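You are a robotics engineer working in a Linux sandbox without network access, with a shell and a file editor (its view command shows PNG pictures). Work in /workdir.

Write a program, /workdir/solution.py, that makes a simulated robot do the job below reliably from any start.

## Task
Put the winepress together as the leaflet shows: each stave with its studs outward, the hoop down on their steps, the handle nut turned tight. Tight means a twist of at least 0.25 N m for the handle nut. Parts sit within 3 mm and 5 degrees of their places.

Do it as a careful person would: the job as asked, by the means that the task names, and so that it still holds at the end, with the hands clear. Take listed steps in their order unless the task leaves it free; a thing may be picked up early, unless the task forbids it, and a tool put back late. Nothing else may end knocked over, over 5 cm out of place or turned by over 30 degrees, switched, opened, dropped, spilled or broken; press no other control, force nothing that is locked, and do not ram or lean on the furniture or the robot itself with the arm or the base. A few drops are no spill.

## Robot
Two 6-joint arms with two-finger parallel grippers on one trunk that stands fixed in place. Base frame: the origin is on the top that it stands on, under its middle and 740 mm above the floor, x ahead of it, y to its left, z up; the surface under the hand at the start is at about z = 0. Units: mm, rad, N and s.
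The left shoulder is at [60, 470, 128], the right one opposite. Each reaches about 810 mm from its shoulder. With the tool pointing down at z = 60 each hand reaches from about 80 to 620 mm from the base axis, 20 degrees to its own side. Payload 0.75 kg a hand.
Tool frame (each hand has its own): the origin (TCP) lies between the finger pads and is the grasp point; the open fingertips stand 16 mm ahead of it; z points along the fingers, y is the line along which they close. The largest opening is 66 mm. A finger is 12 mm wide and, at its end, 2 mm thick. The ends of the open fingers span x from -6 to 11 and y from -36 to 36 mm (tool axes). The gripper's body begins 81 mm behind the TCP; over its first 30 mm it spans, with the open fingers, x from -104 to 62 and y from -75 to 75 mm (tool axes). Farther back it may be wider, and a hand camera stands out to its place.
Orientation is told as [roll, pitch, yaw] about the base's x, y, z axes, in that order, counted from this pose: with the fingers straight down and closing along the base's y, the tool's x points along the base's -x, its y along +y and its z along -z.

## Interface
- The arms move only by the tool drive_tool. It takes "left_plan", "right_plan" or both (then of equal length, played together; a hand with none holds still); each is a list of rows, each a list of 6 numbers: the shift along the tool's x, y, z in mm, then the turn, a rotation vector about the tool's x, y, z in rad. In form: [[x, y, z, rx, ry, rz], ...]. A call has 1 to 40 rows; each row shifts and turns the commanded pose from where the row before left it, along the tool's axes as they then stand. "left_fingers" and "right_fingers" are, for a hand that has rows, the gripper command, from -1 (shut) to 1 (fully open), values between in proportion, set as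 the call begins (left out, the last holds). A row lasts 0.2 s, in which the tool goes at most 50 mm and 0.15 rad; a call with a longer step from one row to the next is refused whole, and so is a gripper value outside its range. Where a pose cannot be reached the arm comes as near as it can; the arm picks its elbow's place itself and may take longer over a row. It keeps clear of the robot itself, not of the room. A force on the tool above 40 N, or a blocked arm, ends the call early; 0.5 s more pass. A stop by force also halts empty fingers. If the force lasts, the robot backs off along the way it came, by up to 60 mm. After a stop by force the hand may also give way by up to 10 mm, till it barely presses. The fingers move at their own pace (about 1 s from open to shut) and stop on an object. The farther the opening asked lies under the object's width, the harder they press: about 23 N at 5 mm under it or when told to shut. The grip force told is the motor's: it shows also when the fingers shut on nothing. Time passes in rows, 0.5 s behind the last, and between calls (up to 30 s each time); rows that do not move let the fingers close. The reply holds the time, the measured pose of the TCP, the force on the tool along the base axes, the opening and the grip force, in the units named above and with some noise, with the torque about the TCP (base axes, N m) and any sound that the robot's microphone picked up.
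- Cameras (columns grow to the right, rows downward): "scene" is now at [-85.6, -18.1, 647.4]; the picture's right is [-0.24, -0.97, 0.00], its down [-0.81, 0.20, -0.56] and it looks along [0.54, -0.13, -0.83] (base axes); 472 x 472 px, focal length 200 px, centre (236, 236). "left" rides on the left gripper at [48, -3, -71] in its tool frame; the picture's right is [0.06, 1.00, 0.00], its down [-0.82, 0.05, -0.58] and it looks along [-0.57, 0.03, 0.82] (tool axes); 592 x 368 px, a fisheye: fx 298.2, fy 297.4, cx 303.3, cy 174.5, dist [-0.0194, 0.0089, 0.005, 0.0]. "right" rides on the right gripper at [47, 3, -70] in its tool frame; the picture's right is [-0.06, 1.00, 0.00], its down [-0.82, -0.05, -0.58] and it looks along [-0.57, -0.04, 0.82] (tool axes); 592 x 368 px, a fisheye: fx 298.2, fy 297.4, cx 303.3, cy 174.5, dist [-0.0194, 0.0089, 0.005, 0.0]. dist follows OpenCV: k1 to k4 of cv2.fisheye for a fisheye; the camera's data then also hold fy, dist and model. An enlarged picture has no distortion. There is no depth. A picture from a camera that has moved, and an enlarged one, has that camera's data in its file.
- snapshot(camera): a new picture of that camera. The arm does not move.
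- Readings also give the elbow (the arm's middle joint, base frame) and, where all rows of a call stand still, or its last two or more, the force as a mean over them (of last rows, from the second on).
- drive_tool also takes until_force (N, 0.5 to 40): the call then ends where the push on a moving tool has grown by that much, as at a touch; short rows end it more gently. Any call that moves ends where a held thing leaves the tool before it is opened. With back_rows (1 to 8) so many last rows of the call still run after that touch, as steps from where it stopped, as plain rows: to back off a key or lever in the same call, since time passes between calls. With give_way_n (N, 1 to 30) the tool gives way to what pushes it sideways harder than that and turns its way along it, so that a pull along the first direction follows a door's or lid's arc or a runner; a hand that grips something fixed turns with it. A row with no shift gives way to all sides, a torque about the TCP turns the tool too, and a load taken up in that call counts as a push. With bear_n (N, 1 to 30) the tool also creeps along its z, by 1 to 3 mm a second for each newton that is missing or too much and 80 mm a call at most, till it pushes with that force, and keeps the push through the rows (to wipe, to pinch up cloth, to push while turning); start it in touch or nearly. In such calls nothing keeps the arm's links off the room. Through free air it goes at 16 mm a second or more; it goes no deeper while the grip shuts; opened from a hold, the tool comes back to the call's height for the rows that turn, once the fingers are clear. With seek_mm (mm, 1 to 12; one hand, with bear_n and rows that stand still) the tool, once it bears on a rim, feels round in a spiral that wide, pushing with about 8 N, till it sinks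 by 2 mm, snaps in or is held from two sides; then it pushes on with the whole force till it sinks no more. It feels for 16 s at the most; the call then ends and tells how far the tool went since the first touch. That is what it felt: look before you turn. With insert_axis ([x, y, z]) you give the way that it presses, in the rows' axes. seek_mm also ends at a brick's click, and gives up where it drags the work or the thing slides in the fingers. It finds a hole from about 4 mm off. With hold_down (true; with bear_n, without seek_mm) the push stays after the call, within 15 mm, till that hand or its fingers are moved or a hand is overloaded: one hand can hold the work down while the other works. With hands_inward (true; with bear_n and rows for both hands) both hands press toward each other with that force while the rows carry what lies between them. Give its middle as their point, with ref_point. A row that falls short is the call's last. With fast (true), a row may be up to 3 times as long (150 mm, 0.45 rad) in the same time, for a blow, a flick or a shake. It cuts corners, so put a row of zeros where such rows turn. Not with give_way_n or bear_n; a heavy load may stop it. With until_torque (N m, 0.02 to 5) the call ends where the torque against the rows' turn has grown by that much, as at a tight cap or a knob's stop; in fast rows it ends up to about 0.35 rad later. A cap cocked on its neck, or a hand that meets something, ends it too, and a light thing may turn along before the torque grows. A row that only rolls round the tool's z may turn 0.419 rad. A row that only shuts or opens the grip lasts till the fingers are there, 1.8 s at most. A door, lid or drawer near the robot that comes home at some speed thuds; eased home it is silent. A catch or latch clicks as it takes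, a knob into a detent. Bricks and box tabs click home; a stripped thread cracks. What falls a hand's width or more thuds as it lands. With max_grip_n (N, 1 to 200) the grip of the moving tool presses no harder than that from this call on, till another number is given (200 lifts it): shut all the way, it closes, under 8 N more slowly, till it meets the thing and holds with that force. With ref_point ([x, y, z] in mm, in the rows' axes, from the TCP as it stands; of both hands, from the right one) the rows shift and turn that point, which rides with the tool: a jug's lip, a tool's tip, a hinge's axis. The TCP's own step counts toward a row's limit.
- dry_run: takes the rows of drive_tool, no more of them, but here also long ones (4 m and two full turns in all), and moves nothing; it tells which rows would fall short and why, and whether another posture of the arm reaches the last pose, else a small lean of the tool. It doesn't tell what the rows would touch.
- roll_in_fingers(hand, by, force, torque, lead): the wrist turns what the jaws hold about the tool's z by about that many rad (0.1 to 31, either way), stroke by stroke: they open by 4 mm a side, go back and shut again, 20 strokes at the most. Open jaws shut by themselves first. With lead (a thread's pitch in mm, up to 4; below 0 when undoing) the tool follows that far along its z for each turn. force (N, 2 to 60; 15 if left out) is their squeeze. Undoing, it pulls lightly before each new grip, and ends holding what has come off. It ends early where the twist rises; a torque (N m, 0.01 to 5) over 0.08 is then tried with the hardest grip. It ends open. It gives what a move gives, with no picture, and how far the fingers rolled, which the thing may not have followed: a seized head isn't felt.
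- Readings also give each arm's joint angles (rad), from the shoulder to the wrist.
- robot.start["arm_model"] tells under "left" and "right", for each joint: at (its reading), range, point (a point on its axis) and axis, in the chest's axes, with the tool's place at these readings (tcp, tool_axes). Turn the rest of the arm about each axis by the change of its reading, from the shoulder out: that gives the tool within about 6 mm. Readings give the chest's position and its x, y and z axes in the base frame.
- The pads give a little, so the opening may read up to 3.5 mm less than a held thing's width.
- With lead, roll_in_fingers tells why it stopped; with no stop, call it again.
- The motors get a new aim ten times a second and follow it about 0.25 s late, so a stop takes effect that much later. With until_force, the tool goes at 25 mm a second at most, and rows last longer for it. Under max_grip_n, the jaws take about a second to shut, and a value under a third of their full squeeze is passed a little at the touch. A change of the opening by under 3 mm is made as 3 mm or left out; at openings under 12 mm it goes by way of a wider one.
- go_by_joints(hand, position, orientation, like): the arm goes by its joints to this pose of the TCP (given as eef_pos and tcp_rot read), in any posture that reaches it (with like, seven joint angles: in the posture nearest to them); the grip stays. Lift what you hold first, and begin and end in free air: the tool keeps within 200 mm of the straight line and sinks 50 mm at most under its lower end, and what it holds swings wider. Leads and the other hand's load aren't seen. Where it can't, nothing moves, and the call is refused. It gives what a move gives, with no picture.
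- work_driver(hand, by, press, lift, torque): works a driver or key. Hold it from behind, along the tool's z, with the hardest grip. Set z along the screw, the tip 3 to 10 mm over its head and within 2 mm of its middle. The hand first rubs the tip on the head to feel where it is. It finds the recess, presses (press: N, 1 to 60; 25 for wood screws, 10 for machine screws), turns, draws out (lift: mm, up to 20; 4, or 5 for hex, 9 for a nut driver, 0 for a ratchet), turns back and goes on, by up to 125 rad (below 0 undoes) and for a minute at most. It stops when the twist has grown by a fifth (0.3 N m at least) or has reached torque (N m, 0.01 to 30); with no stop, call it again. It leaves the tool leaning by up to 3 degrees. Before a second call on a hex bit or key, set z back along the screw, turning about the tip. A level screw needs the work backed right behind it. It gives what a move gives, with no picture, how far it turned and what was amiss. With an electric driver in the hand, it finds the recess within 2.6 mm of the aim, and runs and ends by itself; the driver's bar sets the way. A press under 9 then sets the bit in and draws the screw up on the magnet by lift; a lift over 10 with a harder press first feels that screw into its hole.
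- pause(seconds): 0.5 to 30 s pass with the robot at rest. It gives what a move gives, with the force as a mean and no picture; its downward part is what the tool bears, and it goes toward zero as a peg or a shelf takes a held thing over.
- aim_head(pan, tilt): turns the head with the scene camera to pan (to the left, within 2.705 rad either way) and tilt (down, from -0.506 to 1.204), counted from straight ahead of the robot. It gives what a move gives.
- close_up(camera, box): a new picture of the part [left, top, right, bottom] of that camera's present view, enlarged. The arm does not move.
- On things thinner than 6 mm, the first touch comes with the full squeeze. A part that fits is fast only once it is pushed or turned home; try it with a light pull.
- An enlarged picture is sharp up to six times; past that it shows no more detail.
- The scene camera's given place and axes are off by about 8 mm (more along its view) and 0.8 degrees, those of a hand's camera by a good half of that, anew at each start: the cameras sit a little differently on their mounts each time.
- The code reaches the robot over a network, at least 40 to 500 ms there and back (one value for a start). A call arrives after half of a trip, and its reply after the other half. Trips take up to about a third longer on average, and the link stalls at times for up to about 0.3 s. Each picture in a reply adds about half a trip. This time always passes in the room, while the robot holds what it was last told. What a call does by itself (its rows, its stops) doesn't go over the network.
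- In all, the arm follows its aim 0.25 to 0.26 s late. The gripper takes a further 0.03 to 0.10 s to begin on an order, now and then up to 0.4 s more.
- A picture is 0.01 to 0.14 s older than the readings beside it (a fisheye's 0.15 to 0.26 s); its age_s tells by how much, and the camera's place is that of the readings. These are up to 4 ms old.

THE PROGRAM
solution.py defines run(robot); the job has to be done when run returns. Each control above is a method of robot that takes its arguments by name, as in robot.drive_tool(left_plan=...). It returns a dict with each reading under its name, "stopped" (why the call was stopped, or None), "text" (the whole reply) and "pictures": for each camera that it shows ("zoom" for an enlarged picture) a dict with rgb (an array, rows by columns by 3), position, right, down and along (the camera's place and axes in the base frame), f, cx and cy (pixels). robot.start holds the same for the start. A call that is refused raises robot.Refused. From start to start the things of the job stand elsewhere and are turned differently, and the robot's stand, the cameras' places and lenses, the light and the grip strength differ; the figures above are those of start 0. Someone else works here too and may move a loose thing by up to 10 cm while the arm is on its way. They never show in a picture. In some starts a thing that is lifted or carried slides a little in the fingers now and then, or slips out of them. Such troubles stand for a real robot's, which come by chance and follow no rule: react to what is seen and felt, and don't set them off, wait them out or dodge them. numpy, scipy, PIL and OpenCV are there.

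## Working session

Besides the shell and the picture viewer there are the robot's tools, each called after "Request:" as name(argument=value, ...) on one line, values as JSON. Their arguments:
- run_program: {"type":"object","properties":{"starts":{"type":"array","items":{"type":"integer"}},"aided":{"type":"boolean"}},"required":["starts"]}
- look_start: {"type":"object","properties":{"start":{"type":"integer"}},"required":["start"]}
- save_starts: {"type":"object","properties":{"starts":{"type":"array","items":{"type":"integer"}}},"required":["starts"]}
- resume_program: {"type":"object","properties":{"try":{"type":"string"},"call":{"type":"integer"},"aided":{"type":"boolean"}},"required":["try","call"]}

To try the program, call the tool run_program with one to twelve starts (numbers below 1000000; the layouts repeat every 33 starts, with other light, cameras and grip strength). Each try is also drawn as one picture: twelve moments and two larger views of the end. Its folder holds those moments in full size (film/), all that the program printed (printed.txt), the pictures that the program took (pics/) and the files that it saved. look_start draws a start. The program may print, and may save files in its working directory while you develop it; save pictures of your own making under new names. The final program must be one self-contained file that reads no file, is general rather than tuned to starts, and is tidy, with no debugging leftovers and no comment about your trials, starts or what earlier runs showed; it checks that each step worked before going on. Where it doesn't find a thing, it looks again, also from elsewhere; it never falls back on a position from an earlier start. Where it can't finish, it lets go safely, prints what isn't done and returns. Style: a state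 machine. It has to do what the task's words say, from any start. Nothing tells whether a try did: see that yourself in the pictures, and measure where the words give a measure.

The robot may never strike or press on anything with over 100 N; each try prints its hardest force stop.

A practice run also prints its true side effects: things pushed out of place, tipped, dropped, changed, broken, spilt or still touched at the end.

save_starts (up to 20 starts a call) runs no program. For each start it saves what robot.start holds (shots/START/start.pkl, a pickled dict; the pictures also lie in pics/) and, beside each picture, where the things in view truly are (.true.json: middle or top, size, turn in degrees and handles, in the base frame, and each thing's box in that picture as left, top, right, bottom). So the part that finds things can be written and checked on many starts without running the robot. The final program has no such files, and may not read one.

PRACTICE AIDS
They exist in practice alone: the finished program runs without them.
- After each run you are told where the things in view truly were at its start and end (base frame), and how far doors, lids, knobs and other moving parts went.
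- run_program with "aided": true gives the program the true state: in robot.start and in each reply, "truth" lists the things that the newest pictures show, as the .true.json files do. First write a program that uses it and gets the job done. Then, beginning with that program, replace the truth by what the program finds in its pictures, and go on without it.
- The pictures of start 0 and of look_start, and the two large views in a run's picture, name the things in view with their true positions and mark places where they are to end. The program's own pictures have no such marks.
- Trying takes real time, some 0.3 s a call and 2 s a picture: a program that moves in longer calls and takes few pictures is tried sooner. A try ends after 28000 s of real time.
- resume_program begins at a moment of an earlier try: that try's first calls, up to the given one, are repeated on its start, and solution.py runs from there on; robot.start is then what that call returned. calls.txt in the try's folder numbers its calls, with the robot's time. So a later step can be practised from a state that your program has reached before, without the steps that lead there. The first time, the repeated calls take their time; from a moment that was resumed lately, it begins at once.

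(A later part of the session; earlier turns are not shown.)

```bash
cd /workdir && cat src/30_vision.py src/35_finder.py
```

```text
# ---------------------------------------------------------------- pictures

# Ranges of log red/green, log blue/green and log brightness, each counted from the colour of the table.
COLOURS = {RED: ((0.42, 9), (-0.4, 0.4), (-9, 9)), WOOD: ((0.045, 0.3), (-0.38, -0.05), (-0.55, 9)),
           BROWN: ((0.17, 0.45), (-0.4, -0.08), (-1.1, 0.05)), GOLD: ((0.02, 0.6), (-9, -0.45), (-9, 9)),
           STEEL: ((-0.3, -0.04), (0.03, 0.4), (-0.6, 9)), BLACK: ((-0.35, 0.25), (-0.4, 0.5), (-9, -0.75)),
           WHITE: ((-0.3, -0.05), (0.06, 0.4), (0.2, 9))}
SOFTNESS = (0.015, 0.015, 0.08)


def camera_pose(picture):
    left, _, right = np.linalg.svd(np.c_[picture["right"], picture["down"], picture["along"]])
    return pose(picture["position"], left @ right)


class View:
    """A picture without distortion, with the camera's pose, the table's colour in it, and the robot's parts."""

    def __init__(self, picture, camera, table=None, robot_parts=()):
        self.rgb = np.asarray(picture["rgb"], np.float32)
        self.focal, self.centre = picture["f"], np.array([picture["cx"], picture["cy"]]) - 0.5
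        self.camera, self.table, self.robot_parts = camera, table, list(robot_parts)
        self.blurred = {}

    def project(self, points):
        points = np.atleast_2d(points)
        return self.centre + self.focal * points[:, :2] / np.maximum(points[:, 2:], 1.0)

    def pixels_of(self, points):
        return self.project(apply(inverse(self.camera), points))

    def contains(self, pixels, margin=0):
        height, width = self.rgb.shape[:2]
        return (pixels >= margin).all(1) & (pixels[:, 0] < width - margin) & (pixels[:, 1] < height - margin)

    def sample(self, pixels, blur=1.0):
        if blur not in self.blurred:
            self.blurred[blur] = cv2.GaussianBlur(self.rgb, (0, 0), blur)
        pixels = pixels.astype(np.float32)
        return cv2.remap(self.blurred[blur], pixels[..., 0], pixels[..., 1], cv2.INTER_LINEAR,
                         borderMode=cv2.BORDER_REPLICATE)

    def shades(self, rgb):
        logs = np.log((rgb + 6) / (self.table + 6))
        return logs[..., 0] - logs[..., 1], logs[..., 2] - logs[..., 1], logs.mean(-1)

    def likeness(self, colour, rgb):
        """How well pixels go with one of the parts' colours, from 0 to 1."""
        like = np.ones(rgb.shape[:-1])
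        if colour != ANY and self.table is not None:
            for shade, (low, high), soft in zip(self.shades(rgb), COLOURS[colour], SOFTNESS):
                like *= np.clip(0.5 + np.minimum(shade - low, high - shade) / (3 * soft), 0, 1)
        return like

    def hidden(self, points, things, grow=1.0):
        """Which points the things hide from the camera."""
        eye, hidden = self.camera[:3, 3], np.zeros(len(points), bool)
        rays = unit(points - eye)
        for thing in things:
            way = thing.middle - eye
            near = np.flatnonzero(way @ way - (rays @ way) ** 2 < (thing.shape.radius + grow) ** 2)
            if len(near):
                back = inverse(thing.pose)
                hidden[near] |= thing.shape.hides(apply(back, points[near]), apply(back, eye), grow)
        return hidden


class Sight:
    """One shape in one view, behind some other things. placing(x) gives its pose for the unknowns x."""

    def __init__(self, view, shape, placing, others=()):
        self.view, self.shape, self.placing, self.others = view, shape, placing, list(others)
        self.points, self.hits, self.merit = np.zeros((0, 3)), np.zeros(0), 0.0

    def search(self, x, reach):
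        """Looks across each visible edge, up to reach mm to either side, for edges in the picture."""
        view, placed = self.view, self.placing(x)
        frame = inverse(view.camera) @ placed
        eye = inverse(frame)[:3, 3]
        points, tangents, own, colours, kinds, shown = self.shape.edges_from(eye)
        seen = apply(frame, points)
        pixels = view.project(seen)
        along = view.project(apply(frame, points + 0.1 * tangents)) - pixels
        scale = view.focal / np.maximum(seen[:, 2], 1.0)
        index = np.flatnonzero(shown & (seen[:, 2] > 10) & view.contains(pixels, 5)
                               & (np.linalg.norm(along, axis=1) > 0.015 * scale))
        index = index[~self.shape.hides(points[index], eye, -0.15)]
        index = index[~view.hidden(apply(placed, points[index]), self.others, 0.6)]
        self.points, self.hits, self.merit = points[index], np.zeros(len(index)), 0.0
        if not len(index):
            return
        pixels, along, colours, kinds = pixels[index], unit(along[index]), colours[index], kinds[index]
        self.normals = along[:, ::-1] * [-1, 1]
        inward = view.project(apply(frame, points[index] + 0.1 * own[index])) - pixels
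        self.normals *= np.where((inward * self.normals).sum(1) < 0, -1, 1)[:, None]
        self.pixels, self.scale = pixels, float(np.median(scale[index]))
        half = max(reach * self.scale, 4.0)
        step = 0.5 if half < 14 else 1.0 if half < 36 else 2.0
        offsets = np.arange(-int(half / step) - 7, int(half / step) + 8) * step
        lines = pixels[:, None] + offsets[None, :, None] * self.normals[:, None]
        blur = max(0.8, step)
        profile = sum(view.sample(lines + k * blur * along[:, None], blur) for k in (-3, -1.5, 0, 1.5, 3)) / 5
        lag = 2 if step < 1 else 1
        change = profile[:, 2 * lag:] - profile[:, :-2 * lag]
        level = profile[:, lag:-lag].mean(2) + 25
        grey = change.mean(2)
        tint = np.linalg.norm(change - grey[..., None], axis=2)
        strength = np.where((kinds == BRIGHT)[:, None] & (grey <= 0), 0, np.hypot(grey, 1.5 * tint))
        before, middle, after = strength[:, :-2], strength[:, 1:-1], strength[:, 2:]
        peak = (middle > before) & (middle >= after)
        bend = np.minimum(before + after - 2 * middle, -1e-6)
        self.found = offsets[lag + 1:-lag - 1] + step * np.clip(0.5 * (before - after) / bend, -0.5, 0.5)
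        contrast = np.maximum(middle - 1.0, 0) / level[:, 1:-1]
        places = np.arange(lag + 1, len(offsets) - lag - 1)
        inner, outer = np.minimum(places + 2 * lag + 1, len(offsets) - 1), np.maximum(places - 2 * lag - 1, 0)
        fitting = np.ones(contrast.shape)
        for colour in set(colours) - {ANY}:
            like, outline = view.likeness(colour, profile[colours == colour]), kinds[colours == colour] == OUTLINE
            fitting[colours == colour] = (0.35 + 0.65 * like[:, inner]) * (1 - 0.5 * outline[:, None] * like[:, outer])
        self.edges = np.where(peak, contrast ** 2 / (contrast ** 2 + 0.04 ** 2), 0)
        self.worth = self.edges * fitting

    def offsets(self, x):
        return ((self.view.pixels_of(apply(self.placing(x), self.points)) - self.pixels) * self.normals).sum(1)

    def pull(self, offsets, width):
        """Where the picture's edges draw each sample, and how surely."""
        nearness = self.worth * np.exp(-0.5 * ((self.found - offsets[:, None]) / width) ** 2)
        total = nearness.sum(1)
        return (nearness * self.found).sum(1) / (total + 1e-9) - offsets, total / (total + 0.2)

    def judge(self, x):
        if len(self.points):
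            near = np.abs(self.found - self.offsets(x)[:, None]) < max(1.0, 0.35 * self.scale)
            self.hits, self.merit = (self.edges * near).max(1), (self.worth * near).max(1).sum()


class Fit:
    """Finds the unknowns x that lay the shapes on the pictures' edges. Each is 0, give or take its spread.

    Its support is the share of the edges that should be in view which the pictures do show. Its merit, by which
    fits are compared, also counts whether those edges have the right colours.
    """

    def __init__(self, sights, spread, reach, start=None, finest=1.2):
        spread = np.asarray(spread, float)
        x = np.zeros(len(spread)) if start is None else np.array(start, float)
        information = np.diag(spread ** -2.0)
        for reach in [reach] + [step for step in (8.0, 3.0, 1.2) if finest <= step < 0.65 * reach]:
            for sight in sights:
                sight.search(x, reach)
            active = [sight for sight in sights if len(sight.points)]
            slopes = [self.slope(sight, x, spread) for sight in active]
            for part in (0.55, 0.55, 0.45, 0.38, 0.3, 0.25, 0.2):
                information, drift = np.diag(spread ** -2.0), -x / spread ** 2
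                for sight, slope in zip(active, slopes):
                    width = max(part * reach * sight.scale, 0.9)
                    error, trust = sight.pull(sight.offsets(x), width)
                    trust = trust / (2.5 * width) ** 2
                    information += slope.T @ (trust[:, None] * slope)
                    drift += slope.T @ (trust * error)
                x = x + np.linalg.solve(information, drift)
        for sight in sights:
            sight.judge(x)
        hits = np.concatenate([sight.hits for sight in sights])
        self.sights, self.x, self.covariance = sights, x, np.linalg.inv(information)
        self.samples, self.support = len(hits), float(hits.sum() / (len(hits) + 3))
        self.pose, self.merit = sights[0].placing(x), sum(sight.merit for sight in sights) / (len(hits) + 10)

    @staticmethod
    def slope(sight, x, spread):
        here, steps = sight.offsets(x), np.minimum(spread, 1.0) * 1e-3
        return np.array([(sight.offsets(x + step * axis) - here) / step for step, axis in zip(steps, np.eye(len(x)))]).T


def surest_fit(sights, spread, starts, reach=3.0):
    """The best of the fits from some starts. The fit that stays where it is expected wins where they are even."""
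    staying = Fit(sights, spread, 1.2)
    roaming = max((Fit(sights, spread, reach, start) for start in [None, *starts]), key=lambda fit: fit.merit)
    return Fit(sights, spread, 1.2, (roaming if roaming.merit > 1.06 * staying.merit else staying).x)


def sights_of(views, things, others=(), pivot=None):
    """Things that move as one, by a shift and a turn in the base frame about a pivot."""
    pivot = things[0].middle if pivot is None else pivot
    return [Sight(view, thing.shape, lambda x, frame=thing.pose: nudged(frame, x, pivot),
                  [other for other in itertools.chain(things, others, view.robot_parts) if other is not thing])
            for view in views for thing in things]


def fit_things(views, things, spread, reach, others=(), pivot=None, start=None, finest=1.2):
    return Fit(sights_of(views, things, others, pivot), spread, reach, start, finest)


def moved(things, frame):
    """Copies of things that move as one, with the first of them at a pose."""
    return [thing.at(frame @ inverse(things[0].pose) @ thing.pose) for thing in things]


def best_fit(views, guesses, spread, reach, others=()):
    """Tries several guesses, each a list of things, and refines the one that the pictures bear out best."""
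    rough = [(fit_things(views, things, spread, reach, others, finest=3.0), things) for things in guesses]
    fit, things = max(rough, key=lambda pair: pair[0].merit)
    return fit_things(views, moved(things, fit.pose), spread, 3.0, others)


# ---------------------------------------------------------------- finding things on the table

CELL = 4.0
GRID = np.stack(np.meshgrid(np.arange(-50, 780, CELL), np.arange(-760, 640, CELL), indexing="ij"), -1)
ON_TABLE = (25.0, 25.0, 3.0, 0.01, 0.01, 0.25)
LEVEL = (25.0, 25.0, 5.0, 1e-4, 1e-4, 0.25)


def table_colour(views, things):
    """The middling colour of the table in front of the robot, or None if too little of it is in view."""
    points = np.c_[GRID[25:130:2, 80:300:2].reshape(-1, 2), np.zeros(53 * 110)]
    colours = []
    for view in views:
        pixels = view.pixels_of(points)
        free = view.contains(pixels) & ~view.hidden(points, list(things) + view.robot_parts, 8.0)
        if free.any():
            colours.append(view.sample(pixels[None, free])[0])
    return np.median(np.concatenate(colours), 0) if sum(map(len, colours)) > 100 else None


def colour_map(views, colour, level):
    """How much of a colour lies at each cell of a level plane, and which cells are in view."""
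    points = np.dstack([GRID, np.full(GRID.shape[:2], level)]).reshape(-1, 3)
    total, count = np.zeros(GRID.shape[:2]), np.zeros(GRID.shape[:2])
    for view in views:
        pixels = view.pixels_of(points)
        seen = view.contains(pixels).reshape(count.shape)
        total += seen * view.likeness(colour, view.sample(pixels.reshape(GRID.shape)))
        count += seen
    return total / np.maximum(count, 1), count > 0


def ring_mean(values, inner, outer):
    span = np.arange(-int(outer / CELL), int(outer / CELL) + 1) * CELL
    radius = np.hypot(*np.meshgrid(span, span))
    kernel = ((radius >= inner) & (radius <= outer)).astype(float)
    return cv2.filter2D(values, -1, kernel / kernel.sum(), borderType=cv2.BORDER_CONSTANT)


def peaks(score, apart, least, most):
    score, found = score.copy(), []
    while len(found) < most and score.max() > least:
        found.append(np.r_[GRID[np.unravel_index(score.argmax(), score.shape)], 0.0])
        score[np.linalg.norm(GRID - found[-1][:2], axis=2) < apart] = 0
    return found


def long_axis(values, centre, radius):
    """The middle and the direction of the patch round a point."""
    near = np.linalg.norm(GRID - centre[:2], axis=2) < radius
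    weights, points = values[near] + 1e-9, GRID[near]
    middle = weights @ points / weights.sum()
    axes = np.linalg.eigh(np.cov(points.T, aweights=weights))[1]
    return np.r_[middle, 0.0], bearing_of(axes[:, 1])


def unexplained(views, colour, level, things):
    """A colour map without what the known things account for."""
    values, _ = colour_map(views, colour, level)
    cells = np.flatnonzero(values > 0.1)
    points = np.c_[GRID.reshape(-1, 2)[cells], np.full(len(cells), level)]
    eye = views[0].camera[:3, 3]
    beyond = eye + (points - eye) * (eye[2] + 2) / (eye[2] - level)
    values.flat[cells[views[0].hidden(beyond, things, 7.0)]] = 0
    return values


def spot(views, kind, things, most=3):
    """Guesses at where things of a kind stand: for each place, the poses worth trying there."""
    values = unexplained(views, kind.colour, kind.level, things)
    if kind is HOOP:
        score = ring_mean(values, 64, 74) - np.maximum(ring_mean(values, 35, 52), ring_mean(values, 86, 100))
    else:
        score = ring_mean(values, 0, kind.radius) - ring_mean(values, kind.radius + 8, kind.radius + 22)
    guesses = []
    for place in peaks(score, max(kind.radius, 40), 0.1, most):
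        if kind is NUT:
            middle, yaw = long_axis(values, place, 55)
            guesses.append([standing(middle, yaw + turn) for turn in (0, -0.3, 0.3)])
        else:
            guesses.append([standing(place)])
    return guesses


def spout_evidence(views, frame):
    """How red the views are where a pan at this pose has its spout and legs, and not beside them."""
    spout = corners_of([103, -13, 70], [116, 13, 70])
    flanks = corners_of([108, -27, 70], [116, 27, 70])
    legs = np.array([90 * heading(angle * DEGREE) + z * UP for angle in (60, 180, 300) for z in (12, 24)])
    evidence = 0.0
    for view in views:
        for points, weight in ((spout, 1.0), (flanks, -0.5), (legs, 0.5)):
            pixels = view.pixels_of(apply(frame, points))
            red = view.likeness(RED, view.sample(pixels[None]))[0]
            evidence += weight * (red * view.contains(pixels)).mean()
    return evidence


def fit_pan(views, place):
    """The pan's fit near a place. The sockets give its yaw but for tenths of a turn, and the spout gives the rest."""
    guesses = [[Thing(PAN.shape, standing(place, yaw * DEGREE))] for yaw in (0, 9, 18, 27)]
    frame = best_fit(views, guesses, ON_TABLE, 12.0).pose
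    frame = max((frame @ standing([0, 0, 0], yaw * DEGREE) for yaw in range(0, 360, 36)),
                key=lambda turned: spout_evidence(views, turned))
    return fit_things(views, [Thing(PAN.shape, frame)], (10.0, 10.0, 15.0, 0.02, 0.02, 0.05), 3.0)


def find_leaflet(views, things):
    """The leaflet is the wide white patch whose lower edge stands on the table."""
    white, _ = colour_map(views, WHITE, 0.0)
    ahead, behind = (cv2.blur(np.roll(white, shift, 0), (int(380 / CELL), 9), borderType=cv2.BORDER_CONSTANT)
                     for shift in (-6, 6))
    for place in peaks(ahead - behind, 150, 0.1, 2):
        guesses = [[Thing(LEAFLET.shape, standing(place + [0, y, 0], yaw))] for y in (-30, 0, 30) for yaw in (-0.12, 0, 0.12)]
        fit = best_fit(views, guesses, ON_TABLE, 25.0, things)
        if fit.support > 0.45:
            return fit.pose
    return None


def rack_guesses(view, place):
    """Staves stand upright, so the rack is where wood shows at every height."""
    footprint = np.min([colour_map([view], WOOD, level)[0] for level in (35, 60, 85, 110)], 0)
    middle, yaw = long_axis(footprint, place, 170)
    return [standing(middle, yaw + math.pi / 2) @ standing([x, y, 0], turn)
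            for x in (-10, 0, 10) for y in (-10, 0, 10) for turn in (-0.07, 0, 0.07)]


def turned_round(things):
    return [thing.at(thing.pose @ standing([0, 0, 0], math.pi * (thing.kind is STAVE))) for thing in things]


def fit_facing(views, things, spread, others):
    """Fits things with their staves facing either way, and gives the better fit with the things as it has them."""
    tries = [(best_fit(views, [moved(group, group[0].pose @ pose([x, 0, 0])) for x in (-4, 0, 4)], spread, 4.0, others),
              group) for group in (things, turned_round(things))]
    note("facing", None, [fit.support * 100 for fit, _ in tries])
    fit, group = max(tries, key=lambda pair: pair[0].support)
    return fit, moved(group, fit.pose)
```

```bash
cd /workdir && cat src/40_kinematics.py src/45_robot.py src/50_space.py
```

```text
# ---------------------------------------------------------------- kinematics

JOINTS = [0, 1, 3, 4, 5, 6]


class Chain:
    """An arm of waist, shoulder, elbow and a three-joint wrist, with its sizes from the robot's own model."""

    def __init__(self, model, chest):
        points = np.array(model["point"]) + chest
        self.shoulder = points[1]
        upper = points[3] - points[1]
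        self.upper, self.fore = length(upper), length(points[5] - points[3])
        self.hand = length(np.array(model["tcp"]) + chest - points[5])
        self.sense = np.sign(model["axis"][0][2])
        outward = heading(self.sense * model["at"][0])
        self.crook = math.atan2(upper @ outward, upper[2]) - model["at"][1]
        self.limits = np.array(model["range"])[JOINTS]

    def links(self, q):
        """The elbow, the wrist, the tool's pose and the six joint axes."""
        waist = about_z(self.sense * q[0])
        elbow = self.shoulder + self.upper * (waist @ about_y(q[1] + self.crook))[:, 2]
        fore = waist @ about_y(q[1] + q[2]) @ about_z(self.sense * q[3])
        wrist = elbow + self.fore * fore[:, 2]
        tool = fore @ about_y(q[4]) @ about_z(self.sense * q[5])
        axes = [self.sense * UP, waist[:, 1], waist[:, 1], self.sense * fore[:, 2], fore[:, 1], self.sense * tool[:, 2]]
        return elbow, wrist, pose(wrist + self.hand * tool[:, 2], tool), np.array(axes)

    def forward(self, q):
        return self.links(q)[2]

    def jacobian(self, q):
        elbow, wrist, tool, axes = self.links(q)
        pivots = np.array([self.shoulder, self.shoulder, elbow, wrist, wrist, wrist])
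        return np.r_[np.cross(axes, tool[:3, 3] - pivots).T, axes.T]

    def solve(self, tool):
        """The joint angles for a pose, elbow up, or None where it is too far or too near."""
        way = tool[:3, 3] - self.hand * tool[:3, 2] - self.shoulder
        far = length(way)
        if not 100 < far < self.upper + self.fore - 0.5:
            return None
        bearing, slope = math.atan2(way[1], way[0]), math.atan2(math.hypot(way[0], way[1]), way[2])
        upper = slope - math.acos((far ** 2 + self.upper ** 2 - self.fore ** 2) / (2 * far * self.upper))
        fore = slope + math.acos((far ** 2 + self.fore ** 2 - self.upper ** 2) / (2 * far * self.fore))
        wrist = (about_z(bearing) @ about_y(fore)).T @ tool[:3, :3]
        return np.array([self.sense * bearing, upper - self.crook, fore - upper + self.crook,
                         self.sense * math.atan2(wrist[1, 2], wrist[0, 2]), math.acos(np.clip(wrist[2, 2], -1, 1)),
                         self.sense * math.atan2(wrist[2, 1], -wrist[2, 0])])


# ---------------------------------------------------------------- the robot

LEAST_STEP = np.array([0.8, 1.0, 1.2, 1.8, 1.8, 2.5]) / 1000
READING_NOISE = np.array([0.1, 0.1, 0.1, 0.0008, 0.0008, 0.0008])
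JOINT_NOISE = 0.0006
MOST_ROWS = 40


class Setback(Exception):
    """A step did not work out."""


class Link:
    """The robot's controls and its latest readings."""

    def __init__(self, robot):
        self.robot, self.readings, self.rested = robot, robot.start, True

    def move(self, control, **arguments):
        self.readings, self.rested = getattr(self.robot, control)(**arguments), control == "pause"
        return self.readings["stopped"]

    def rest(self):
        if not self.rested:
            self.move("pause", seconds=0.5)

    def close_up(self, camera, window):
        self.rest()
        return self.robot.close_up(camera=camera, box=[float(edge) for edge in window])["pictures"]["zoom"]


class Camera:
    """A camera's lens, and the colour that the table has in its pictures."""

    def __init__(self, link, name):
        self.link, self.name, self.lens, self.table = link, name, link.readings["pictures"][name], None
        self.size = np.array(self.lens["rgb"].shape[1::-1], float)

    def pixels_of(self, frame, points):
        seen, lens = apply(inverse(frame), np.atleast_2d(points)), self.lens
        aside = np.maximum(np.linalg.norm(seen[:, :2], axis=1), 1e-9)
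        angle = np.minimum(np.arctan2(aside, seen[:, 2]), 1.4)
        spread = angle * np.polyval(np.r_[lens["dist"][::-1], 1.0], angle ** 2) if "dist" in lens else np.tan(angle)
        return [lens["cx"], lens["cy"]] + lens["f"] * seen[:, :2] * (spread / aside)[:, None]

    def sees(self, frame, points):
        pixels = self.pixels_of(frame, points)
        return ((pixels > 0) & (pixels < self.size)).all(1)

    def picture(self, frame, points, border):
        """An enlarged picture of some points, with a border of so many mm round them."""
        pixels = self.pixels_of(frame, points)
        pixels = np.clip(pixels, 20.0, self.size - 20.0)
        border = max(20.0, border * self.lens["f"] / length(np.mean(points, 0) - frame[:3, 3]))
        middle = (pixels.min(0) + pixels.max(0)) / 2
        half = np.clip(np.ptp(pixels, axis=0) / 2 + border, self.size[0] / 12, 190.0)
        return self.link.close_up(self.name, np.r_[np.maximum(middle - half, 0), np.minimum(middle + half, self.size)])


class Head:
    """The scene camera. Its error is how it truly sits, in its own axes."""

    def __init__(self, link):
        self.link, self.camera, self.error = link, Camera(link, "scene"), np.eye(4)
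        self.read_pose = camera_pose(self.camera.lens)

    @property
    def eye(self):
        return self.read_pose @ self.error

    def aim(self, pan, tilt):
        self.link.move("aim_head", pan=pan, tilt=tilt)
        self.read_pose = camera_pose(self.link.close_up("scene", np.r_[0.0, 0.0, self.camera.size]))

    def look(self, points, border, robot_parts):
        picture = self.camera.picture(self.eye, points, border)
        return View(picture, camera_pose(picture) @ self.error, self.camera.table, robot_parts)


class Arm:
    """An arm with its gripper and camera.

    The true joint angles lie off the readings by fixed offsets. A joint comes to rest off its aim by its sag, and
    short of that by its play. Ways holds the direction in which each joint went last, and bias what is left over.
    """

    def __init__(self, link, name):
        start = link.readings
        self.link, self.name, self.camera = link, name, Camera(link, name)
        self.chain = Chain(start["arm_model"][name], np.array(start["chest position"]))
        self.read_mount = inverse(self.read_pose) @ camera_pose(self.camera.lens)
        self.mount, self.offsets = self.read_mount, np.zeros(6)
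        self.command, self.adrift, self.ways, self.bias = self.read_pose, True, np.zeros(6), np.zeros(6)
        self.home = self.chain.solve(pose(self.chain.shoulder * [0, 0.96, 0] + [250, 0, 330], TOOL_DOWN))

    def reading(self, name):
        return np.array(self.link.readings[f"{self.name}_{name}"], float)

    @property
    def read_pose(self):
        return pose(self.reading("eef_pos"), Rotation.from_euler("xyz", self.reading("tcp_rot")).as_matrix() @ TOOL_DOWN)

    @property
    def angles(self):
        """The true joint angles, from the joints' readings and the finer reading of the tool's pose."""
        read = self.reading("joint angles")[JOINTS]
        slope = self.chain.jacobian(read) / READING_NOISE[:, None]
        error = difference(self.read_pose, self.chain.forward(read)) / READING_NOISE
        return read + np.linalg.solve(slope.T @ slope + np.eye(6) / JOINT_NOISE ** 2, slope.T @ error) + self.offsets

    @property
    def tool(self):
        return self.chain.forward(self.angles)

    @property
    def opening(self):
        return float(self.reading("opening"))

    def can_hold(self, angles):
        """Whether the arm can work in a posture with room to spare in each joint."""
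        low, high = self.chain.limits.T
        spare = np.minimum(angles - self.offsets - low, high - angles + self.offsets).min()
        return spare > 0.08 and angles[4] > 0.35 and abs(angles[3]) < 1.7 and angles[2] - self.chain.crook > 0.42

    def reach(self, tool):
        angles = self.chain.solve(tool)
        return angles if angles is not None and self.can_hold(angles) else None

    def body(self, angles=None, opening=None):
        """The fingers, the palm, the forearm and the upper arm."""
        elbow, wrist, tool, axes = self.chain.links(self.angles if angles is None else angles)
        parts = [Thing(fingers_shape(round(self.opening if opening is None else opening)), tool), Thing(PALM, tool)]
        for start, end in ((elbow, wrist), (self.chain.shoulder, elbow)):
            along = unit(end - start)
            parts.append(Thing(ARM_LINK, pose(start, np.c_[np.cross(axes[1], along), axes[1], along])))
        return parts

    def look(self, points, border):
        self.link.rest()
        eye = self.tool @ self.mount
        return View(self.camera.picture(eye, points, border), eye, self.camera.table, self.body()[:1])

    def slack(self, angles):
        """Where the joints come to rest, counted from their aims. The shoulder's sag and play grow with the reach."""
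        _, wrist, tool, _ = self.chain.links(angles)
        reach = length((0.5 * (wrist + tool[:3, 3]) - self.chain.shoulder)[:2])
        sag, play = np.array([[0, 0.037 * reach, 11, 0, 0, 0], [2.7, 0.028 * reach, 4.2, 2.2, 2.2, 2.2]]) / 1000
        return sag - self.ways * play + self.bias

    def aim_for(self, angles):
        return self.chain.forward(angles - self.offsets - self.slack(angles))

    def lose_track(self):
        """The robot has changed the commanded pose by itself, to about where the tool is."""
        self.adrift, self.ways, self.bias = True, np.array([0.0, 1.0, 1.0, 0.0, 0.0, 0.0]), np.zeros(6)
        self.command = self.aim_for(self.angles)

    def regain_track(self):
        """Commands the present pose outright, in free air."""
        self.command = self.aim_for(self.angles)
        orientation = Rotation.from_matrix(self.command[:3, :3] @ TOOL_DOWN).as_euler("xyz")
        try:
            self.link.move("go_by_joints", hand=self.name, position=self.command[:3, 3].tolist(),
                           orientation=orientation.tolist(), like=self.reading("joint angles").tolist())
            self.adrift = False
        except self.link.robot.Refused:
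            pass

    def drive(self, commands, **options):
        """Plays some commanded poses, and tells why the robot stopped, if it did."""
        for first in range(0, len(commands), MOST_ROWS):
            rows = []
            for command in commands[first:first + MOST_ROWS]:
                step, self.command = inverse(self.command) @ command, command
                rows.append(np.r_[step[:3, 3], rotvec(step)].tolist())
            stopped = self.link.move("drive_tool", **{f"{self.name}_plan": rows}, **options)
            if stopped or "now the measured one" in self.link.readings["text"]:
                self.lose_track()
                return stopped or "the arm fell short"
        return None

    def follow(self, path, touching=False, **options):
        """Goes through some joint angles, each joint aimed beyond its play. Only a touching move may be stopped."""
        anchor, commands = self.angles, []
        for angles in path:
            moved = np.abs(angles - anchor) > LEAST_STEP
            self.ways, anchor = np.where(moved, np.sign(angles - anchor), self.ways), np.where(moved, angles, anchor)
            commands.append(self.aim_for(anchor))
        stopped = self.drive(commands, **options)
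        if touching:
            return stopped
        if stopped:
            raise Setback(f"the {self.name} arm was stopped: {stopped}")
        self.bias += self.angles - anchor
        return None

    def travel(self, corners):
        """Goes by the joints from corner to corner, easing off at each."""
        if self.adrift:
            self.regain_track()
        path = []
        for start, end in zip([self.angles] + list(corners), corners):
            tools = [self.chain.forward(angles) for angles in np.linspace(start, end, 9)]
            rows = max(max(length(second[:3, 3] - first[:3, 3]) / 32.0, turn_of(first, second) / 0.11)
                       for first, second in zip(tools, tools[1:]))
            path += [start + part * (end - start) for part in eased(8 * rows)]
        self.follow(path)

    def line(self, start, end, pace):
        """The joint angles along a straight line of the tool, at so many mm a row."""
        change = difference(end, start)
        path = [self.chain.solve(nudged(start, part * change))
                for part in eased(max(length(change[:3]), 300 * length(change[3:])) / pace)]
        if any(angles is None for angles in path):
            raise Setback(f"the {self.name} arm cannot reach that far")
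        return path

    def glide(self, end, pace=15.0, **options):
        return self.follow(self.line(self.tool, end, pace), **options)

    def settle(self, tool, point=FINGERTIP, tolerance=0.6, tries=5):
        """Corrects the arm until a point of the tool is where it should be."""
        for _ in range(tries):
            error = difference(tool, self.tool, point)
            if length(error[:3]) < tolerance and length(error[3:]) < 0.008:
                break
            self.follow([self.chain.solve(tool)] * 2)

    def set_fingers(self, opening, **options):
        """Opens or shuts the fingers, and tells how wide they then are."""
        self.drive([self.command] * 2, **{f"{self.name}_fingers": min(2 * opening / WIDEST - 1, 1.0)}, **options)
        return self.opening


def eased(rows):
    """Parts of a whole way that start and end gently, with no step longer than one in so many rows."""
    count = math.ceil(rows) + 3
    speeds = np.minimum(np.minimum(np.arange(count) + 0.5, count - 0.5 - np.arange(count)), 3.0)
    return np.cumsum(speeds) / speeds.sum()


# ---------------------------------------------------------------- free space

MARGIN = 15.0
CRUISING_HEIGHT = 55.0
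LEVERS = np.array([520.0, 520.0, 400.0, 200.0, 260.0, 110.0])
DETOURS = ((0, 0, 35), (0, 0, 80), (0, 0, 140), (70, 0, 60), (70, 0, 140), (160, 0, 30), (160, 0, 140),
           (30, 110, 30), (30, -110, 30))
MOST_STRAYS = 400


def sweep(start, end):
    """The farthest that any part of the arm may go between two postures."""
    return float(np.abs(end - start) @ LEVERS)


class Space:
    """Where an arm can go among some things, with its fingers at an opening and perhaps a load in the tool's frame."""

    def __init__(self, arm, things, opening, load, margin):
        self.arm, self.things, self.opening, self.load, self.margin = arm, list(things), opening, load, margin
        clouds = [thing.points for thing in self.things]
        self.lows, self.highs = np.array([c.min(0) for c in clouds]), np.array([c.max(0) for c in clouds])

    def room(self, angles):
        """How far the hand, its load and the forearm are from any thing, and how high they are over the table."""
        parts = self.arm.body(angles, self.opening)[:3]
        if self.load is not None:
            parts.append(self.load.at(parts[0].pose @ self.load.pose))
        gap, height = self.margin + 30.0, math.inf
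        for part in parts:
            points = part.points
            low, high = points.min(0), points.max(0)
            apart = np.linalg.norm(np.maximum(np.maximum(self.lows - high, low - self.highs), 0), axis=1)
            for index in np.argsort(apart):
                if apart[index] >= gap or gap < 0:
                    break
                gap = min(gap, part.gap(self.things[index], gap))
            height = min(height, low[2])
        return np.array([gap, height])

    def passable(self, start, end, needed):
        part, whole = 0.0, sweep(start, end) + 1e-9
        while part < 1:
            angles = start + part * (end - start)
            spare = (self.room(angles) - needed(angles)).min()
            if spare < 0:
                return False
            part += (spare + 8.0) / whole
        return True

    def corners(self, start, goal):
        """Postures worth going by, the nearest first: over the ends, drawn back from them, and to either side."""
        found = [self.arm.home]
        for angles in (start, goal):
            tool = self.arm.chain.forward(angles)
            back = unit((self.arm.chain.shoulder - tool[:3, 3]) * [1, 1, 0])
            found += [self.arm.reach(shifted(tool, near * back + aside * np.cross(UP, back) + up * UP))
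                      for near, aside, up in DETOURS]
        return sorted((angles for angles in found if angles is not None),
                      key=lambda angles: sweep(start, angles) + sweep(angles, goal))

    def strays(self, ways):
        """Postures at random near the ends of the ways found so far."""
        random = np.random.default_rng(0)
        for count in range(MOST_STRAYS):
            tips = ways[count % 2]
            step = random.normal(size=6) * [1.0, 1.0, 1.0, 0.2, 0.7, 0.2] - [0.0, 0.5, 0.0, 0.0, 0.0, 0.0]
            angles = tips[random.integers(len(tips))][-1] + step * random.choice([15.0, 35.0, 70.0]) / LEVERS
            if self.arm.can_hold(angles):
                yield angles

    def route(self, start, goal):
        """The corners of a clear way to some joint angles, or None. The margins shrink to what its ends allow."""
        wanted = np.array([self.margin, CRUISING_HEIGHT])
        ends = [(self.arm.chain.forward(angles), self.room(angles)) for angles in (start, goal)]

        def needed(angles):
            tool = self.arm.chain.forward(angles)
            return np.min([wanted] + [room - 1.5 + np.array([0.08, 0.3]) * length(tool[:3, 3] - end[:3, 3])
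                                      for end, room in ends], axis=0)

        def extended(tips, angles):
            nearest = sorted(tips, key=lambda way: sweep(way[-1], angles))[:3]
            return next((way + [angles] for way in nearest if self.passable(way[-1], angles, needed)), None)

        if self.passable(start, goal, needed):
            return [goal]
        ways = ([[start]], [[goal]])
        for angles in itertools.chain(self.corners(start, goal), self.strays(ways)):
            if (self.room(angles) > needed(angles)).all():
                there, back = (extended(tips, angles) for tips in ways)
                if there and back:
                    return self.shortened(there + back[-2::-1], needed)
                for tips, way in zip(ways, (there, back)):
                    tips += [way] if way else []
        return None

    def shortened(self, way, needed):
        corners, here = [], 0
        while here < len(way) - 1:
            here = next((index for index in range(len(way) - 1, here + 1, -1)
                         if self.passable(way[here], way[index], needed)), here + 1)
            corners.append(way[here])
        return corners

    def go(self, goal):
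        corners = self.route(self.arm.angles, goal)
        if corners is None:
            raise Setback(f"the {self.arm.name} arm has no clear way")
        self.arm.travel(corners)
```

```bash
cd /workdir && cat src/55_room.py src/58_calibration.py src/60_holds.py
```

```text
# ---------------------------------------------------------------- the room as the robot knows it

HEAD_TILT = 0.95
SCENE_ERROR = (8.0, 8.0, 8.0, 0.014, 0.014, 0.014)
STOCK = {HOOP: 1, PLATE: 1, DISC: 1, SPACER: 2, WASHER: 1, NUT: 1}


class Room:
    """The robot, the pan with what is fitted to it, and what else stands on the table."""

    def __init__(self, robot):
        self.link = Link(robot)
        self.head, self.arms = Head(self.link), [Arm(self.link, "left"), Arm(self.link, "right")]
        self.robot_base = [Thing(CAMERA_POLE, np.eye(4))]
        self.robot_base += [Thing(ARM_BASE, pose(arm.chain.shoulder * [1, 1, 0])) for arm in self.arms]
        self.pan, self.furniture, self.fitted, self.loose = None, [], [], []
        self.rack, self.racked = None, []

    @property
    def press(self):
        return [self.pan] + self.fitted if self.pan else []

    def things(self, *without):
        return [thing for thing in self.robot_base + self.press + self.furniture + self.loose if thing not in without]

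    def group_of(self, part):
        """A part, and all that would move with it."""
        return [part] + [thing for thing in [self.rack] + self.racked if part in self.racked and thing is not part]

    def park(self, arm):
        if np.abs(arm.angles - arm.home).max() > 0.12:
            self.space(arm, arm.opening).go(arm.home)

    def other(self, arm):
        return self.arms[1 - self.arms.index(arm)]

    def space(self, arm, opening, load=None, without=(), margin=MARGIN):
        other = self.other(arm)
        return Space(arm, self.things(*without) + other.body(other.home), opening, load, margin)

    def scene_view(self, points, border):
        return self.head.look(points, border, [part for arm in self.arms for part in arm.body()])

    def overview(self):
        views = [self.scene_view([[240.0, y, 0.0]], 400.0) for y in (300.0, -300.0)]
        self.head.camera.table = table_colour(views, self.things())
        for view in views:
            view.table = self.head.camera.table
        return views

    def find_pan(self):
        views = self.overview()
        for (guess,) in spot(views, PAN, self.robot_base):
            fit = fit_pan([self.scene_view([guess[:3, 3] + 90 * UP], 140.0)], guess[:3, 3])
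            if fit.support > 0.6:
                self.pan = Thing(PAN.shape, levelled(fit.pose), PAN)
                return self.align_head()
        raise Setback("the pan is not to be seen")

    def align_head(self):
        """Corrects the scene camera's pose by the pan's."""
        view = self.scene_view([self.pan.middle], 140.0)
        rough = best_fit([view], [[self.pan.at(shifted(self.pan.pose, [x, y, 0]))] for x in (-8, 8) for y in (-8, 8)],
                         (15.0, 15.0, 15.0, 0.02, 0.02, 0.03), 12.0, self.fitted)
        eye = view.camera[:3, 3]
        start = difference(rough.pose, self.pan.pose, apply(inverse(self.pan.pose), eye))
        fit = fit_things([view], [self.pan], SCENE_ERROR, 3.0, self.fitted, eye, start)
        if fit.support > 0.5:
            self.head.error = self.head.error @ inverse(view.camera) @ self.pan.pose @ inverse(fit.pose) @ view.camera

    def survey(self):
        """Finds the leaflet, the rack and the loose parts anew."""
        self.furniture, self.loose = [], []
        views = self.overview()
        leaflet = find_leaflet(views + [self.scene_view([[560.0, self.pan.pose[1, 3], 100.0]], 300.0)], self.things())
        if leaflet is not None:
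            self.furniture.append(Thing(LEAFLET.shape, leaflet, LEAFLET))
        self.find_rack(views)
        for kind, count in STOCK.items():
            self.find_parts(views, kind, count - sum(part.kind is kind for part in self.fitted))

    def find_rack(self, views):
        full = [Thing(RACK.shape, np.eye(4), RACK)] + [Thing(STAVE.shape, slot, STAVE) for slot in SLOTS]
        for (guess,) in spot(views, RACK, self.things(), 2):
            view = self.scene_view([guess[:3, 3] + 55 * UP], 175.0)
            rough = best_fit([view], [moved(full, frame) for frame in rack_guesses(view, guess[:3, 3])], LEVEL, 14.0,
                             self.things())
            fit, group = fit_facing([view], moved(full, rough.pose), LEVEL, self.things())
            note("rack", fit, fit.pose[:3, 3])
            if fit.support > 0.45:
                self.rack, *self.racked = moved(group, levelled(fit.pose))
                self.furniture.append(self.rack)
                self.loose += self.racked
                return

    def find_parts(self, views, kind, count):
        for guesses in spot(views, kind, self.things(), count + 3) if count else []:
            view = self.scene_view([guesses[0][:3, 3] + kind.level * UP], kind.shape.radius + 35.0)
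            fit = best_fit([view], [[Thing(kind.shape, guess)] for guess in guesses], ON_TABLE, 10.0, self.things())
            if fit.support > 0.65:
                self.loose.append(Thing(kind.shape, levelled(fit.pose), kind))
                if sum(part.kind is kind for part in self.loose) == count:
                    return


# ---------------------------------------------------------------- calibration

OFFSET_SPREAD = np.array([0.02, 0.02, 0.02, 0.06, 0.06, 0.06])
MOUNT_SPREAD = np.array([5.0, 5.0, 5.0, 0.008, 0.008, 0.008])
ARM_NOISE = np.diag([0.3, 0.3, 0.3, 0.001, 0.001, 0.001]) ** 2
PAN_VIEWS = 5


def whitening(covariance):
    return np.linalg.cholesky(np.linalg.inv(covariance)).T


class Calibration:
    """Finds the joints' offsets, the hand cameras' mounts and the pan's true place.

    The fingers in a hand camera's pictures give its mount, and the pan as seen from several sides gives the rest.
    """

    def __init__(self, room):
        self.room, self.first_guess = room, room.pan.pose
        self.mounts = {arm: (arm.read_mount, np.diag(1 / MOUNT_SPREAD)) for arm in room.arms}
        self.sightings, self.x = [], np.zeros(27)

    def measure_mount(self, arm):
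        sights = []
        for opening in (24.0, WIDEST):
            arm.set_fingers(opening)
            shape = fingers_shape(round(arm.opening, 1))
            view = arm.look(apply(arm.tool, [[4, -48, 15], [4, 48, 15], [-10, 0, -25]]), 12.0)
            arm.camera.table = view.table = np.median(view.rgb[:view.rgb.shape[0] // 2].reshape(-1, 3), 0)
            view.camera = arm.read_mount
            sights.append(Sight(view, shape, lambda x: nudged(np.eye(4), x, arm.read_mount[:3, 3])))
        starts = [np.r_[shift, 0, 0, 0] for shift in np.r_[np.zeros((1, 3)), 6 * np.eye(3), -6 * np.eye(3)]]
        rough = max((Fit(sights, MOUNT_SPREAD, 6.0, start) for start in starts), key=lambda fit: fit.support)
        fit = Fit(sights, MOUNT_SPREAD, 1.2, rough.x)
        note("mount", fit, fit.x)
        if fit.support < 0.6:
            raise Setback(f"the {arm.name} camera does not show its fingers")
        arm.mount = inverse(fit.pose) @ arm.read_mount
        self.mounts[arm] = (arm.mount, whitening(fit.covariance))

    def postures(self, arm, space):
        """The joint angles from which the pan is in view behind the fingertips, the safest first."""
        sight, found = unit(FINGERTIP - arm.mount[:3, 3]), []
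        for yaw, lean, distance in itertools.product(range(0, 360, 30), (-25, -10, 5, 20, 35, 50), (240, 290, 340)):
            axes = leaning(yaw * DEGREE, lean * DEGREE)
            angles = arm.reach(pose(self.room.pan.middle - axes @ (arm.mount[:3, 3] + distance * sight), axes))
            if angles is not None and abs(angles[5]) < 2.4 and (space.room(angles) > [space.margin, 130]).all():
                found.append((distance + 2 * abs(lean - 10) + 40 * abs(angles[5]) + 60 * abs(angles[3]), angles))
        return [angles for _, angles in sorted(found, key=lambda pair: pair[0])]

    def sight_pan(self, arm):
        pan, known = self.room.pan, any(sighting[0] is arm for sighting in self.sightings)
        view = arm.look([pan.middle], 120.0 if known else 160.0)
        places = [pan.pose[:3, 3]] + [guesses[0][:3, 3] for guesses in ([] if known else spot([view], PAN, [], 1))]
        guesses = [[pan.at(standing(place, yaw_of(pan.pose) + turn))]
                   for place in places for turn in ((0.0,) if known else (-0.1, 0.0, 0.1))]
        spread = (30.0, 30.0, 30.0, 0.08, 0.08, 0.1)
        rough = best_fit([view], guesses, spread, 10.0 if known else 16.0, self.room.things(pan)).pose
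        fit = fit_things([view], [pan.at(rough)], spread, 3.0, self.room.things(pan))
        note("pan", fit, difference(fit.pose, pan.pose, PAN.shape.middle))
        if fit.support > 0.65 and turn_of(fit.pose, pan.pose) < 0.27:
            self.add(arm, view, fit)

    def add(self, arm, view, fit):
        read = arm.chain.solve(view.camera @ inverse(arm.mount)) - arm.offsets
        self.sightings.append((arm, read, inverse(view.camera) @ fit.pose, whitening(fit.covariance + ARM_NOISE)))
        self.x = least_squares(self.misfit, self.x, loss="soft_l1", x_scale="jac").x
        self.room.pan.pose, models = self.model(self.x)
        for each, (offsets, mount, _) in models.items():
            each.offsets, each.mount = offsets, mount

    def model(self, x):
        pan = nudged(self.first_guess, np.r_[x[:2], 0, 0, 0, x[2]])
        return pan, {arm: (own[:6], nudged(self.mounts[arm][0], own[6:]), own[6:])
                     for arm, own in zip(self.room.arms, x[3:].reshape(2, 12))}

    def misfit(self, x):
        pan, models = self.model(x)
        errors = [x[:3] / [15.0, 15.0, 0.03]]
        for arm, (offsets, _, change) in models.items():
            errors += [offsets / OFFSET_SPREAD, self.mounts[arm][1] @ change]
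        for arm, read, seen, weight in self.sightings:
            offsets, mount, _ = models[arm]
            errors.append(weight @ difference(arm.chain.forward(read + offsets) @ mount @ seen, pan, PAN.shape.middle))
        return np.concatenate(errors)

    def calibrate(self, arm):
        self.measure_mount(arm)
        visited = []
        for _ in range(2 * PAN_VIEWS):
            count = sum(sighting[0] is arm for sighting in self.sightings)
            if count == PAN_VIEWS:
                return
            space = self.room.space(arm, WIDEST, margin=25.0 if count else 60.0)
            postures = self.postures(arm, space)
            if not postures:
                break
            goal = max(postures, key=lambda angles: min((length((angles - other) * LEVERS) for other in visited), default=0))
            visited.append(goal)
            corners = space.route(arm.angles, goal)
            if corners is not None:
                arm.travel(corners)
                self.sight_pan(arm)
        raise Setback(f"the {arm.name} camera does not find the pan")


# ---------------------------------------------------------------- choosing how to move a part

STANDOFF = 45.0
WORK_GAP = 3.0
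HANDING_OVER = 25.0
LEANS = (0, 15, -15, 25, -25, 35, -35, 45)


class Hold:
    """A way to hold a part: its pose in the tool's frame, its width between the fingers, and their opening."""

    def __init__(self, point, yaw, lean, width, spare=16.0, cost=0.0):
        axes = leaning(yaw * DEGREE, lean * DEGREE)
        self.pose = inverse(pose(np.array(point) - axes @ FINGERTIP, axes))
        self.width, self.opening, self.cost = width, min(width + spare, WIDEST), cost + (lean / 12) ** 2

    def tool_for(self, frame):
        return frame @ inverse(self.pose)


def holds_at(point, yaws, width, **options):
    return [Hold(point, yaw, lean, width, **options) for yaw in yaws for lean in LEANS]


HOLDS = {DISC: holds_at((0, 0, 10), [0], 28.0, spare=24.0), PLATE: holds_at((0, 0, 22), [0], 44.0, spare=22.0),
         SPACER: holds_at((0, 0, 15), [0], 50.0), WASHER: holds_at((0, 0, 4.5), [0], 38.0, spare=20.0),
         HOOP: holds_at((68.7, 0, 9), [90, -90], 4.6, spare=12.0), NUT: [Hold((-FINGERTIP[0] * side, 0, 27), 90 - 90 * side, 0, 14.0, 20.0) for side in (1, -1)],
         STAVE: holds_at((-2.5, 0, 96), [90, -90], 7.0, spare=14.0)}


def turned_every_way(frame):
    return [frame @ standing([0, 0, 0], yaw * DEGREE) for yaw in range(0, 360, 12)]


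class Place:
    """Where a part is taken or left.

    It has the poses that will do, the depth by which the part there sits in its socket or on the spindle, and the
    most that the part may slide down by itself where the hand cannot follow it all the way.
    """

    def __init__(self, frames, depth=0.0, most_slide=0.0):
        self.frames, self.depth, self.most_slide = frames, depth, most_slide
        self.stroke = max(depth + 18.0, 38.0)


class Stop:
    """An arm's stop at a place: the part's pose, and how far it slides down after the fingers let go."""

    def __init__(self, arm, hold, place, frame, slide, cost):
        self.arm, self.hold, self.place, self.frame, self.slide, self.cost = arm, hold, place, frame, slide, cost

    @property
    def above(self):
        return self.arm.chain.solve(self.hold.tool_for(raised(self.frame, self.place.stroke)))


def backed_off(tool, distance=STANDOFF):
    return tool @ pose([0, 0, -distance])


def strain(arm, angles):
    """How awkward a posture is: stretched out, with the wrist nearly straight, or much twisted."""
    bend = angles[2] - arm.chain.crook
    return (12 * max(1.0 - bend, 0)) ** 2 / 4 + (5 * max(0.9 - angles[4], 0)) ** 2 + (angles[3] / 0.6) ** 2 \
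        + (angles[5] / 1.6) ** 2


def best_stop(space, hold, place):
    """The easiest stop with a hold at a place, or None if the arm cannot work there."""
    arm, candidates = space.arm, []
    for frame in place.frames:
        postures = [arm.reach(tool) for tool in (hold.tool_for(frame), backed_off(hold.tool_for(frame)),
                                                 hold.tool_for(raised(frame, place.stroke)))]
        if all(angles is not None for angles in postures):
            cramped = arm.reach(hold.tool_for(raised(frame, place.stroke + 40))) is None
            candidates.append((max(strain(arm, angles) for angles in postures) + 6 * cramped, frame, postures[2]))
    for cost, frame, above in sorted(candidates, key=lambda candidate: candidate[0]):
        for slide in np.arange(0.0, place.most_slide + 1, 4.0):
            tool = hold.tool_for(raised(frame, slide))
            postures = (arm.reach(tool), arm.reach(backed_off(tool, STANDOFF / 2)), arm.reach(backed_off(tool)), above)
            if all(angles is not None and (space.room(angles) > [WORK_GAP, 1.5]).all() for angles in postures):
                return Stop(arm, hold, place, frame, slide, cost + hold.cost / 2 + slide / 6)
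    return None


class Mover:
    """Chooses the arm and the hold for moving a part, by way of a rest on the table if no hold serves both ends."""

    def __init__(self, room, part):
        self.room, self.part = room, part
        self.spaces = {(arm, opening): room.space(arm, opening, without=[part])
                       for arm in room.arms for opening in {hold.opening for hold in HOLDS[part.kind]}}

    def at_rest(self, frame):
        return Place(turned_every_way(frame) if self.part.kind.round else [frame])

    def stops(self, place, ways=None):
        ways = ways or itertools.product(self.room.arms, HOLDS[self.part.kind])
        found = {(arm, hold): best_stop(self.spaces[arm, hold.opening], hold, place) for arm, hold in ways}
        return {way: stop for way, stop in found.items() if stop}

    @staticmethod
    def pairs(first, second, extra=0.0):
        return [(first[way].cost + second[way].cost + extra, first[way], second[way]) for way in first if way in second]

    def rests(self):
        """Free spots on the table between the arms, the roomiest first."""
        things, spots = self.room.things(self.part), []
        for x, y in itertools.product(range(110, 480, 35), range(-245, 250, 35)):
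            there = self.part.at(standing([x, y, 0]))
            gap = min(there.gap(thing, 90.0) for thing in things)
            if gap > 25:
                spots.append((0.15 * math.hypot(x - 200, y) - gap, [x, y, 0.0]))
        return [spot for _, spot in sorted(spots)]

    def choices(self, target):
        """The costs, and the stops at which to take the part and to leave it."""
        taking, leaving = self.stops(self.at_rest(self.part.pose)), self.stops(target)
        found = self.pairs(taking, leaving)
        if taking and leaving and all(cost > HANDING_OVER for cost, _, _ in found):
            for spot in self.rests()[:6]:
                for yaw in (0.0,) if self.part.kind.round else np.arange(0, 2 * math.pi, math.pi / 4):
                    resting = self.stops(self.at_rest(standing(spot, yaw)), taking.keys() | leaving.keys())
                    onward = [cost for cost, _, _ in self.pairs(resting, leaving)]
                    found += self.pairs(taking, resting, min(onward) + HANDING_OVER) if onward else []
        return found
```

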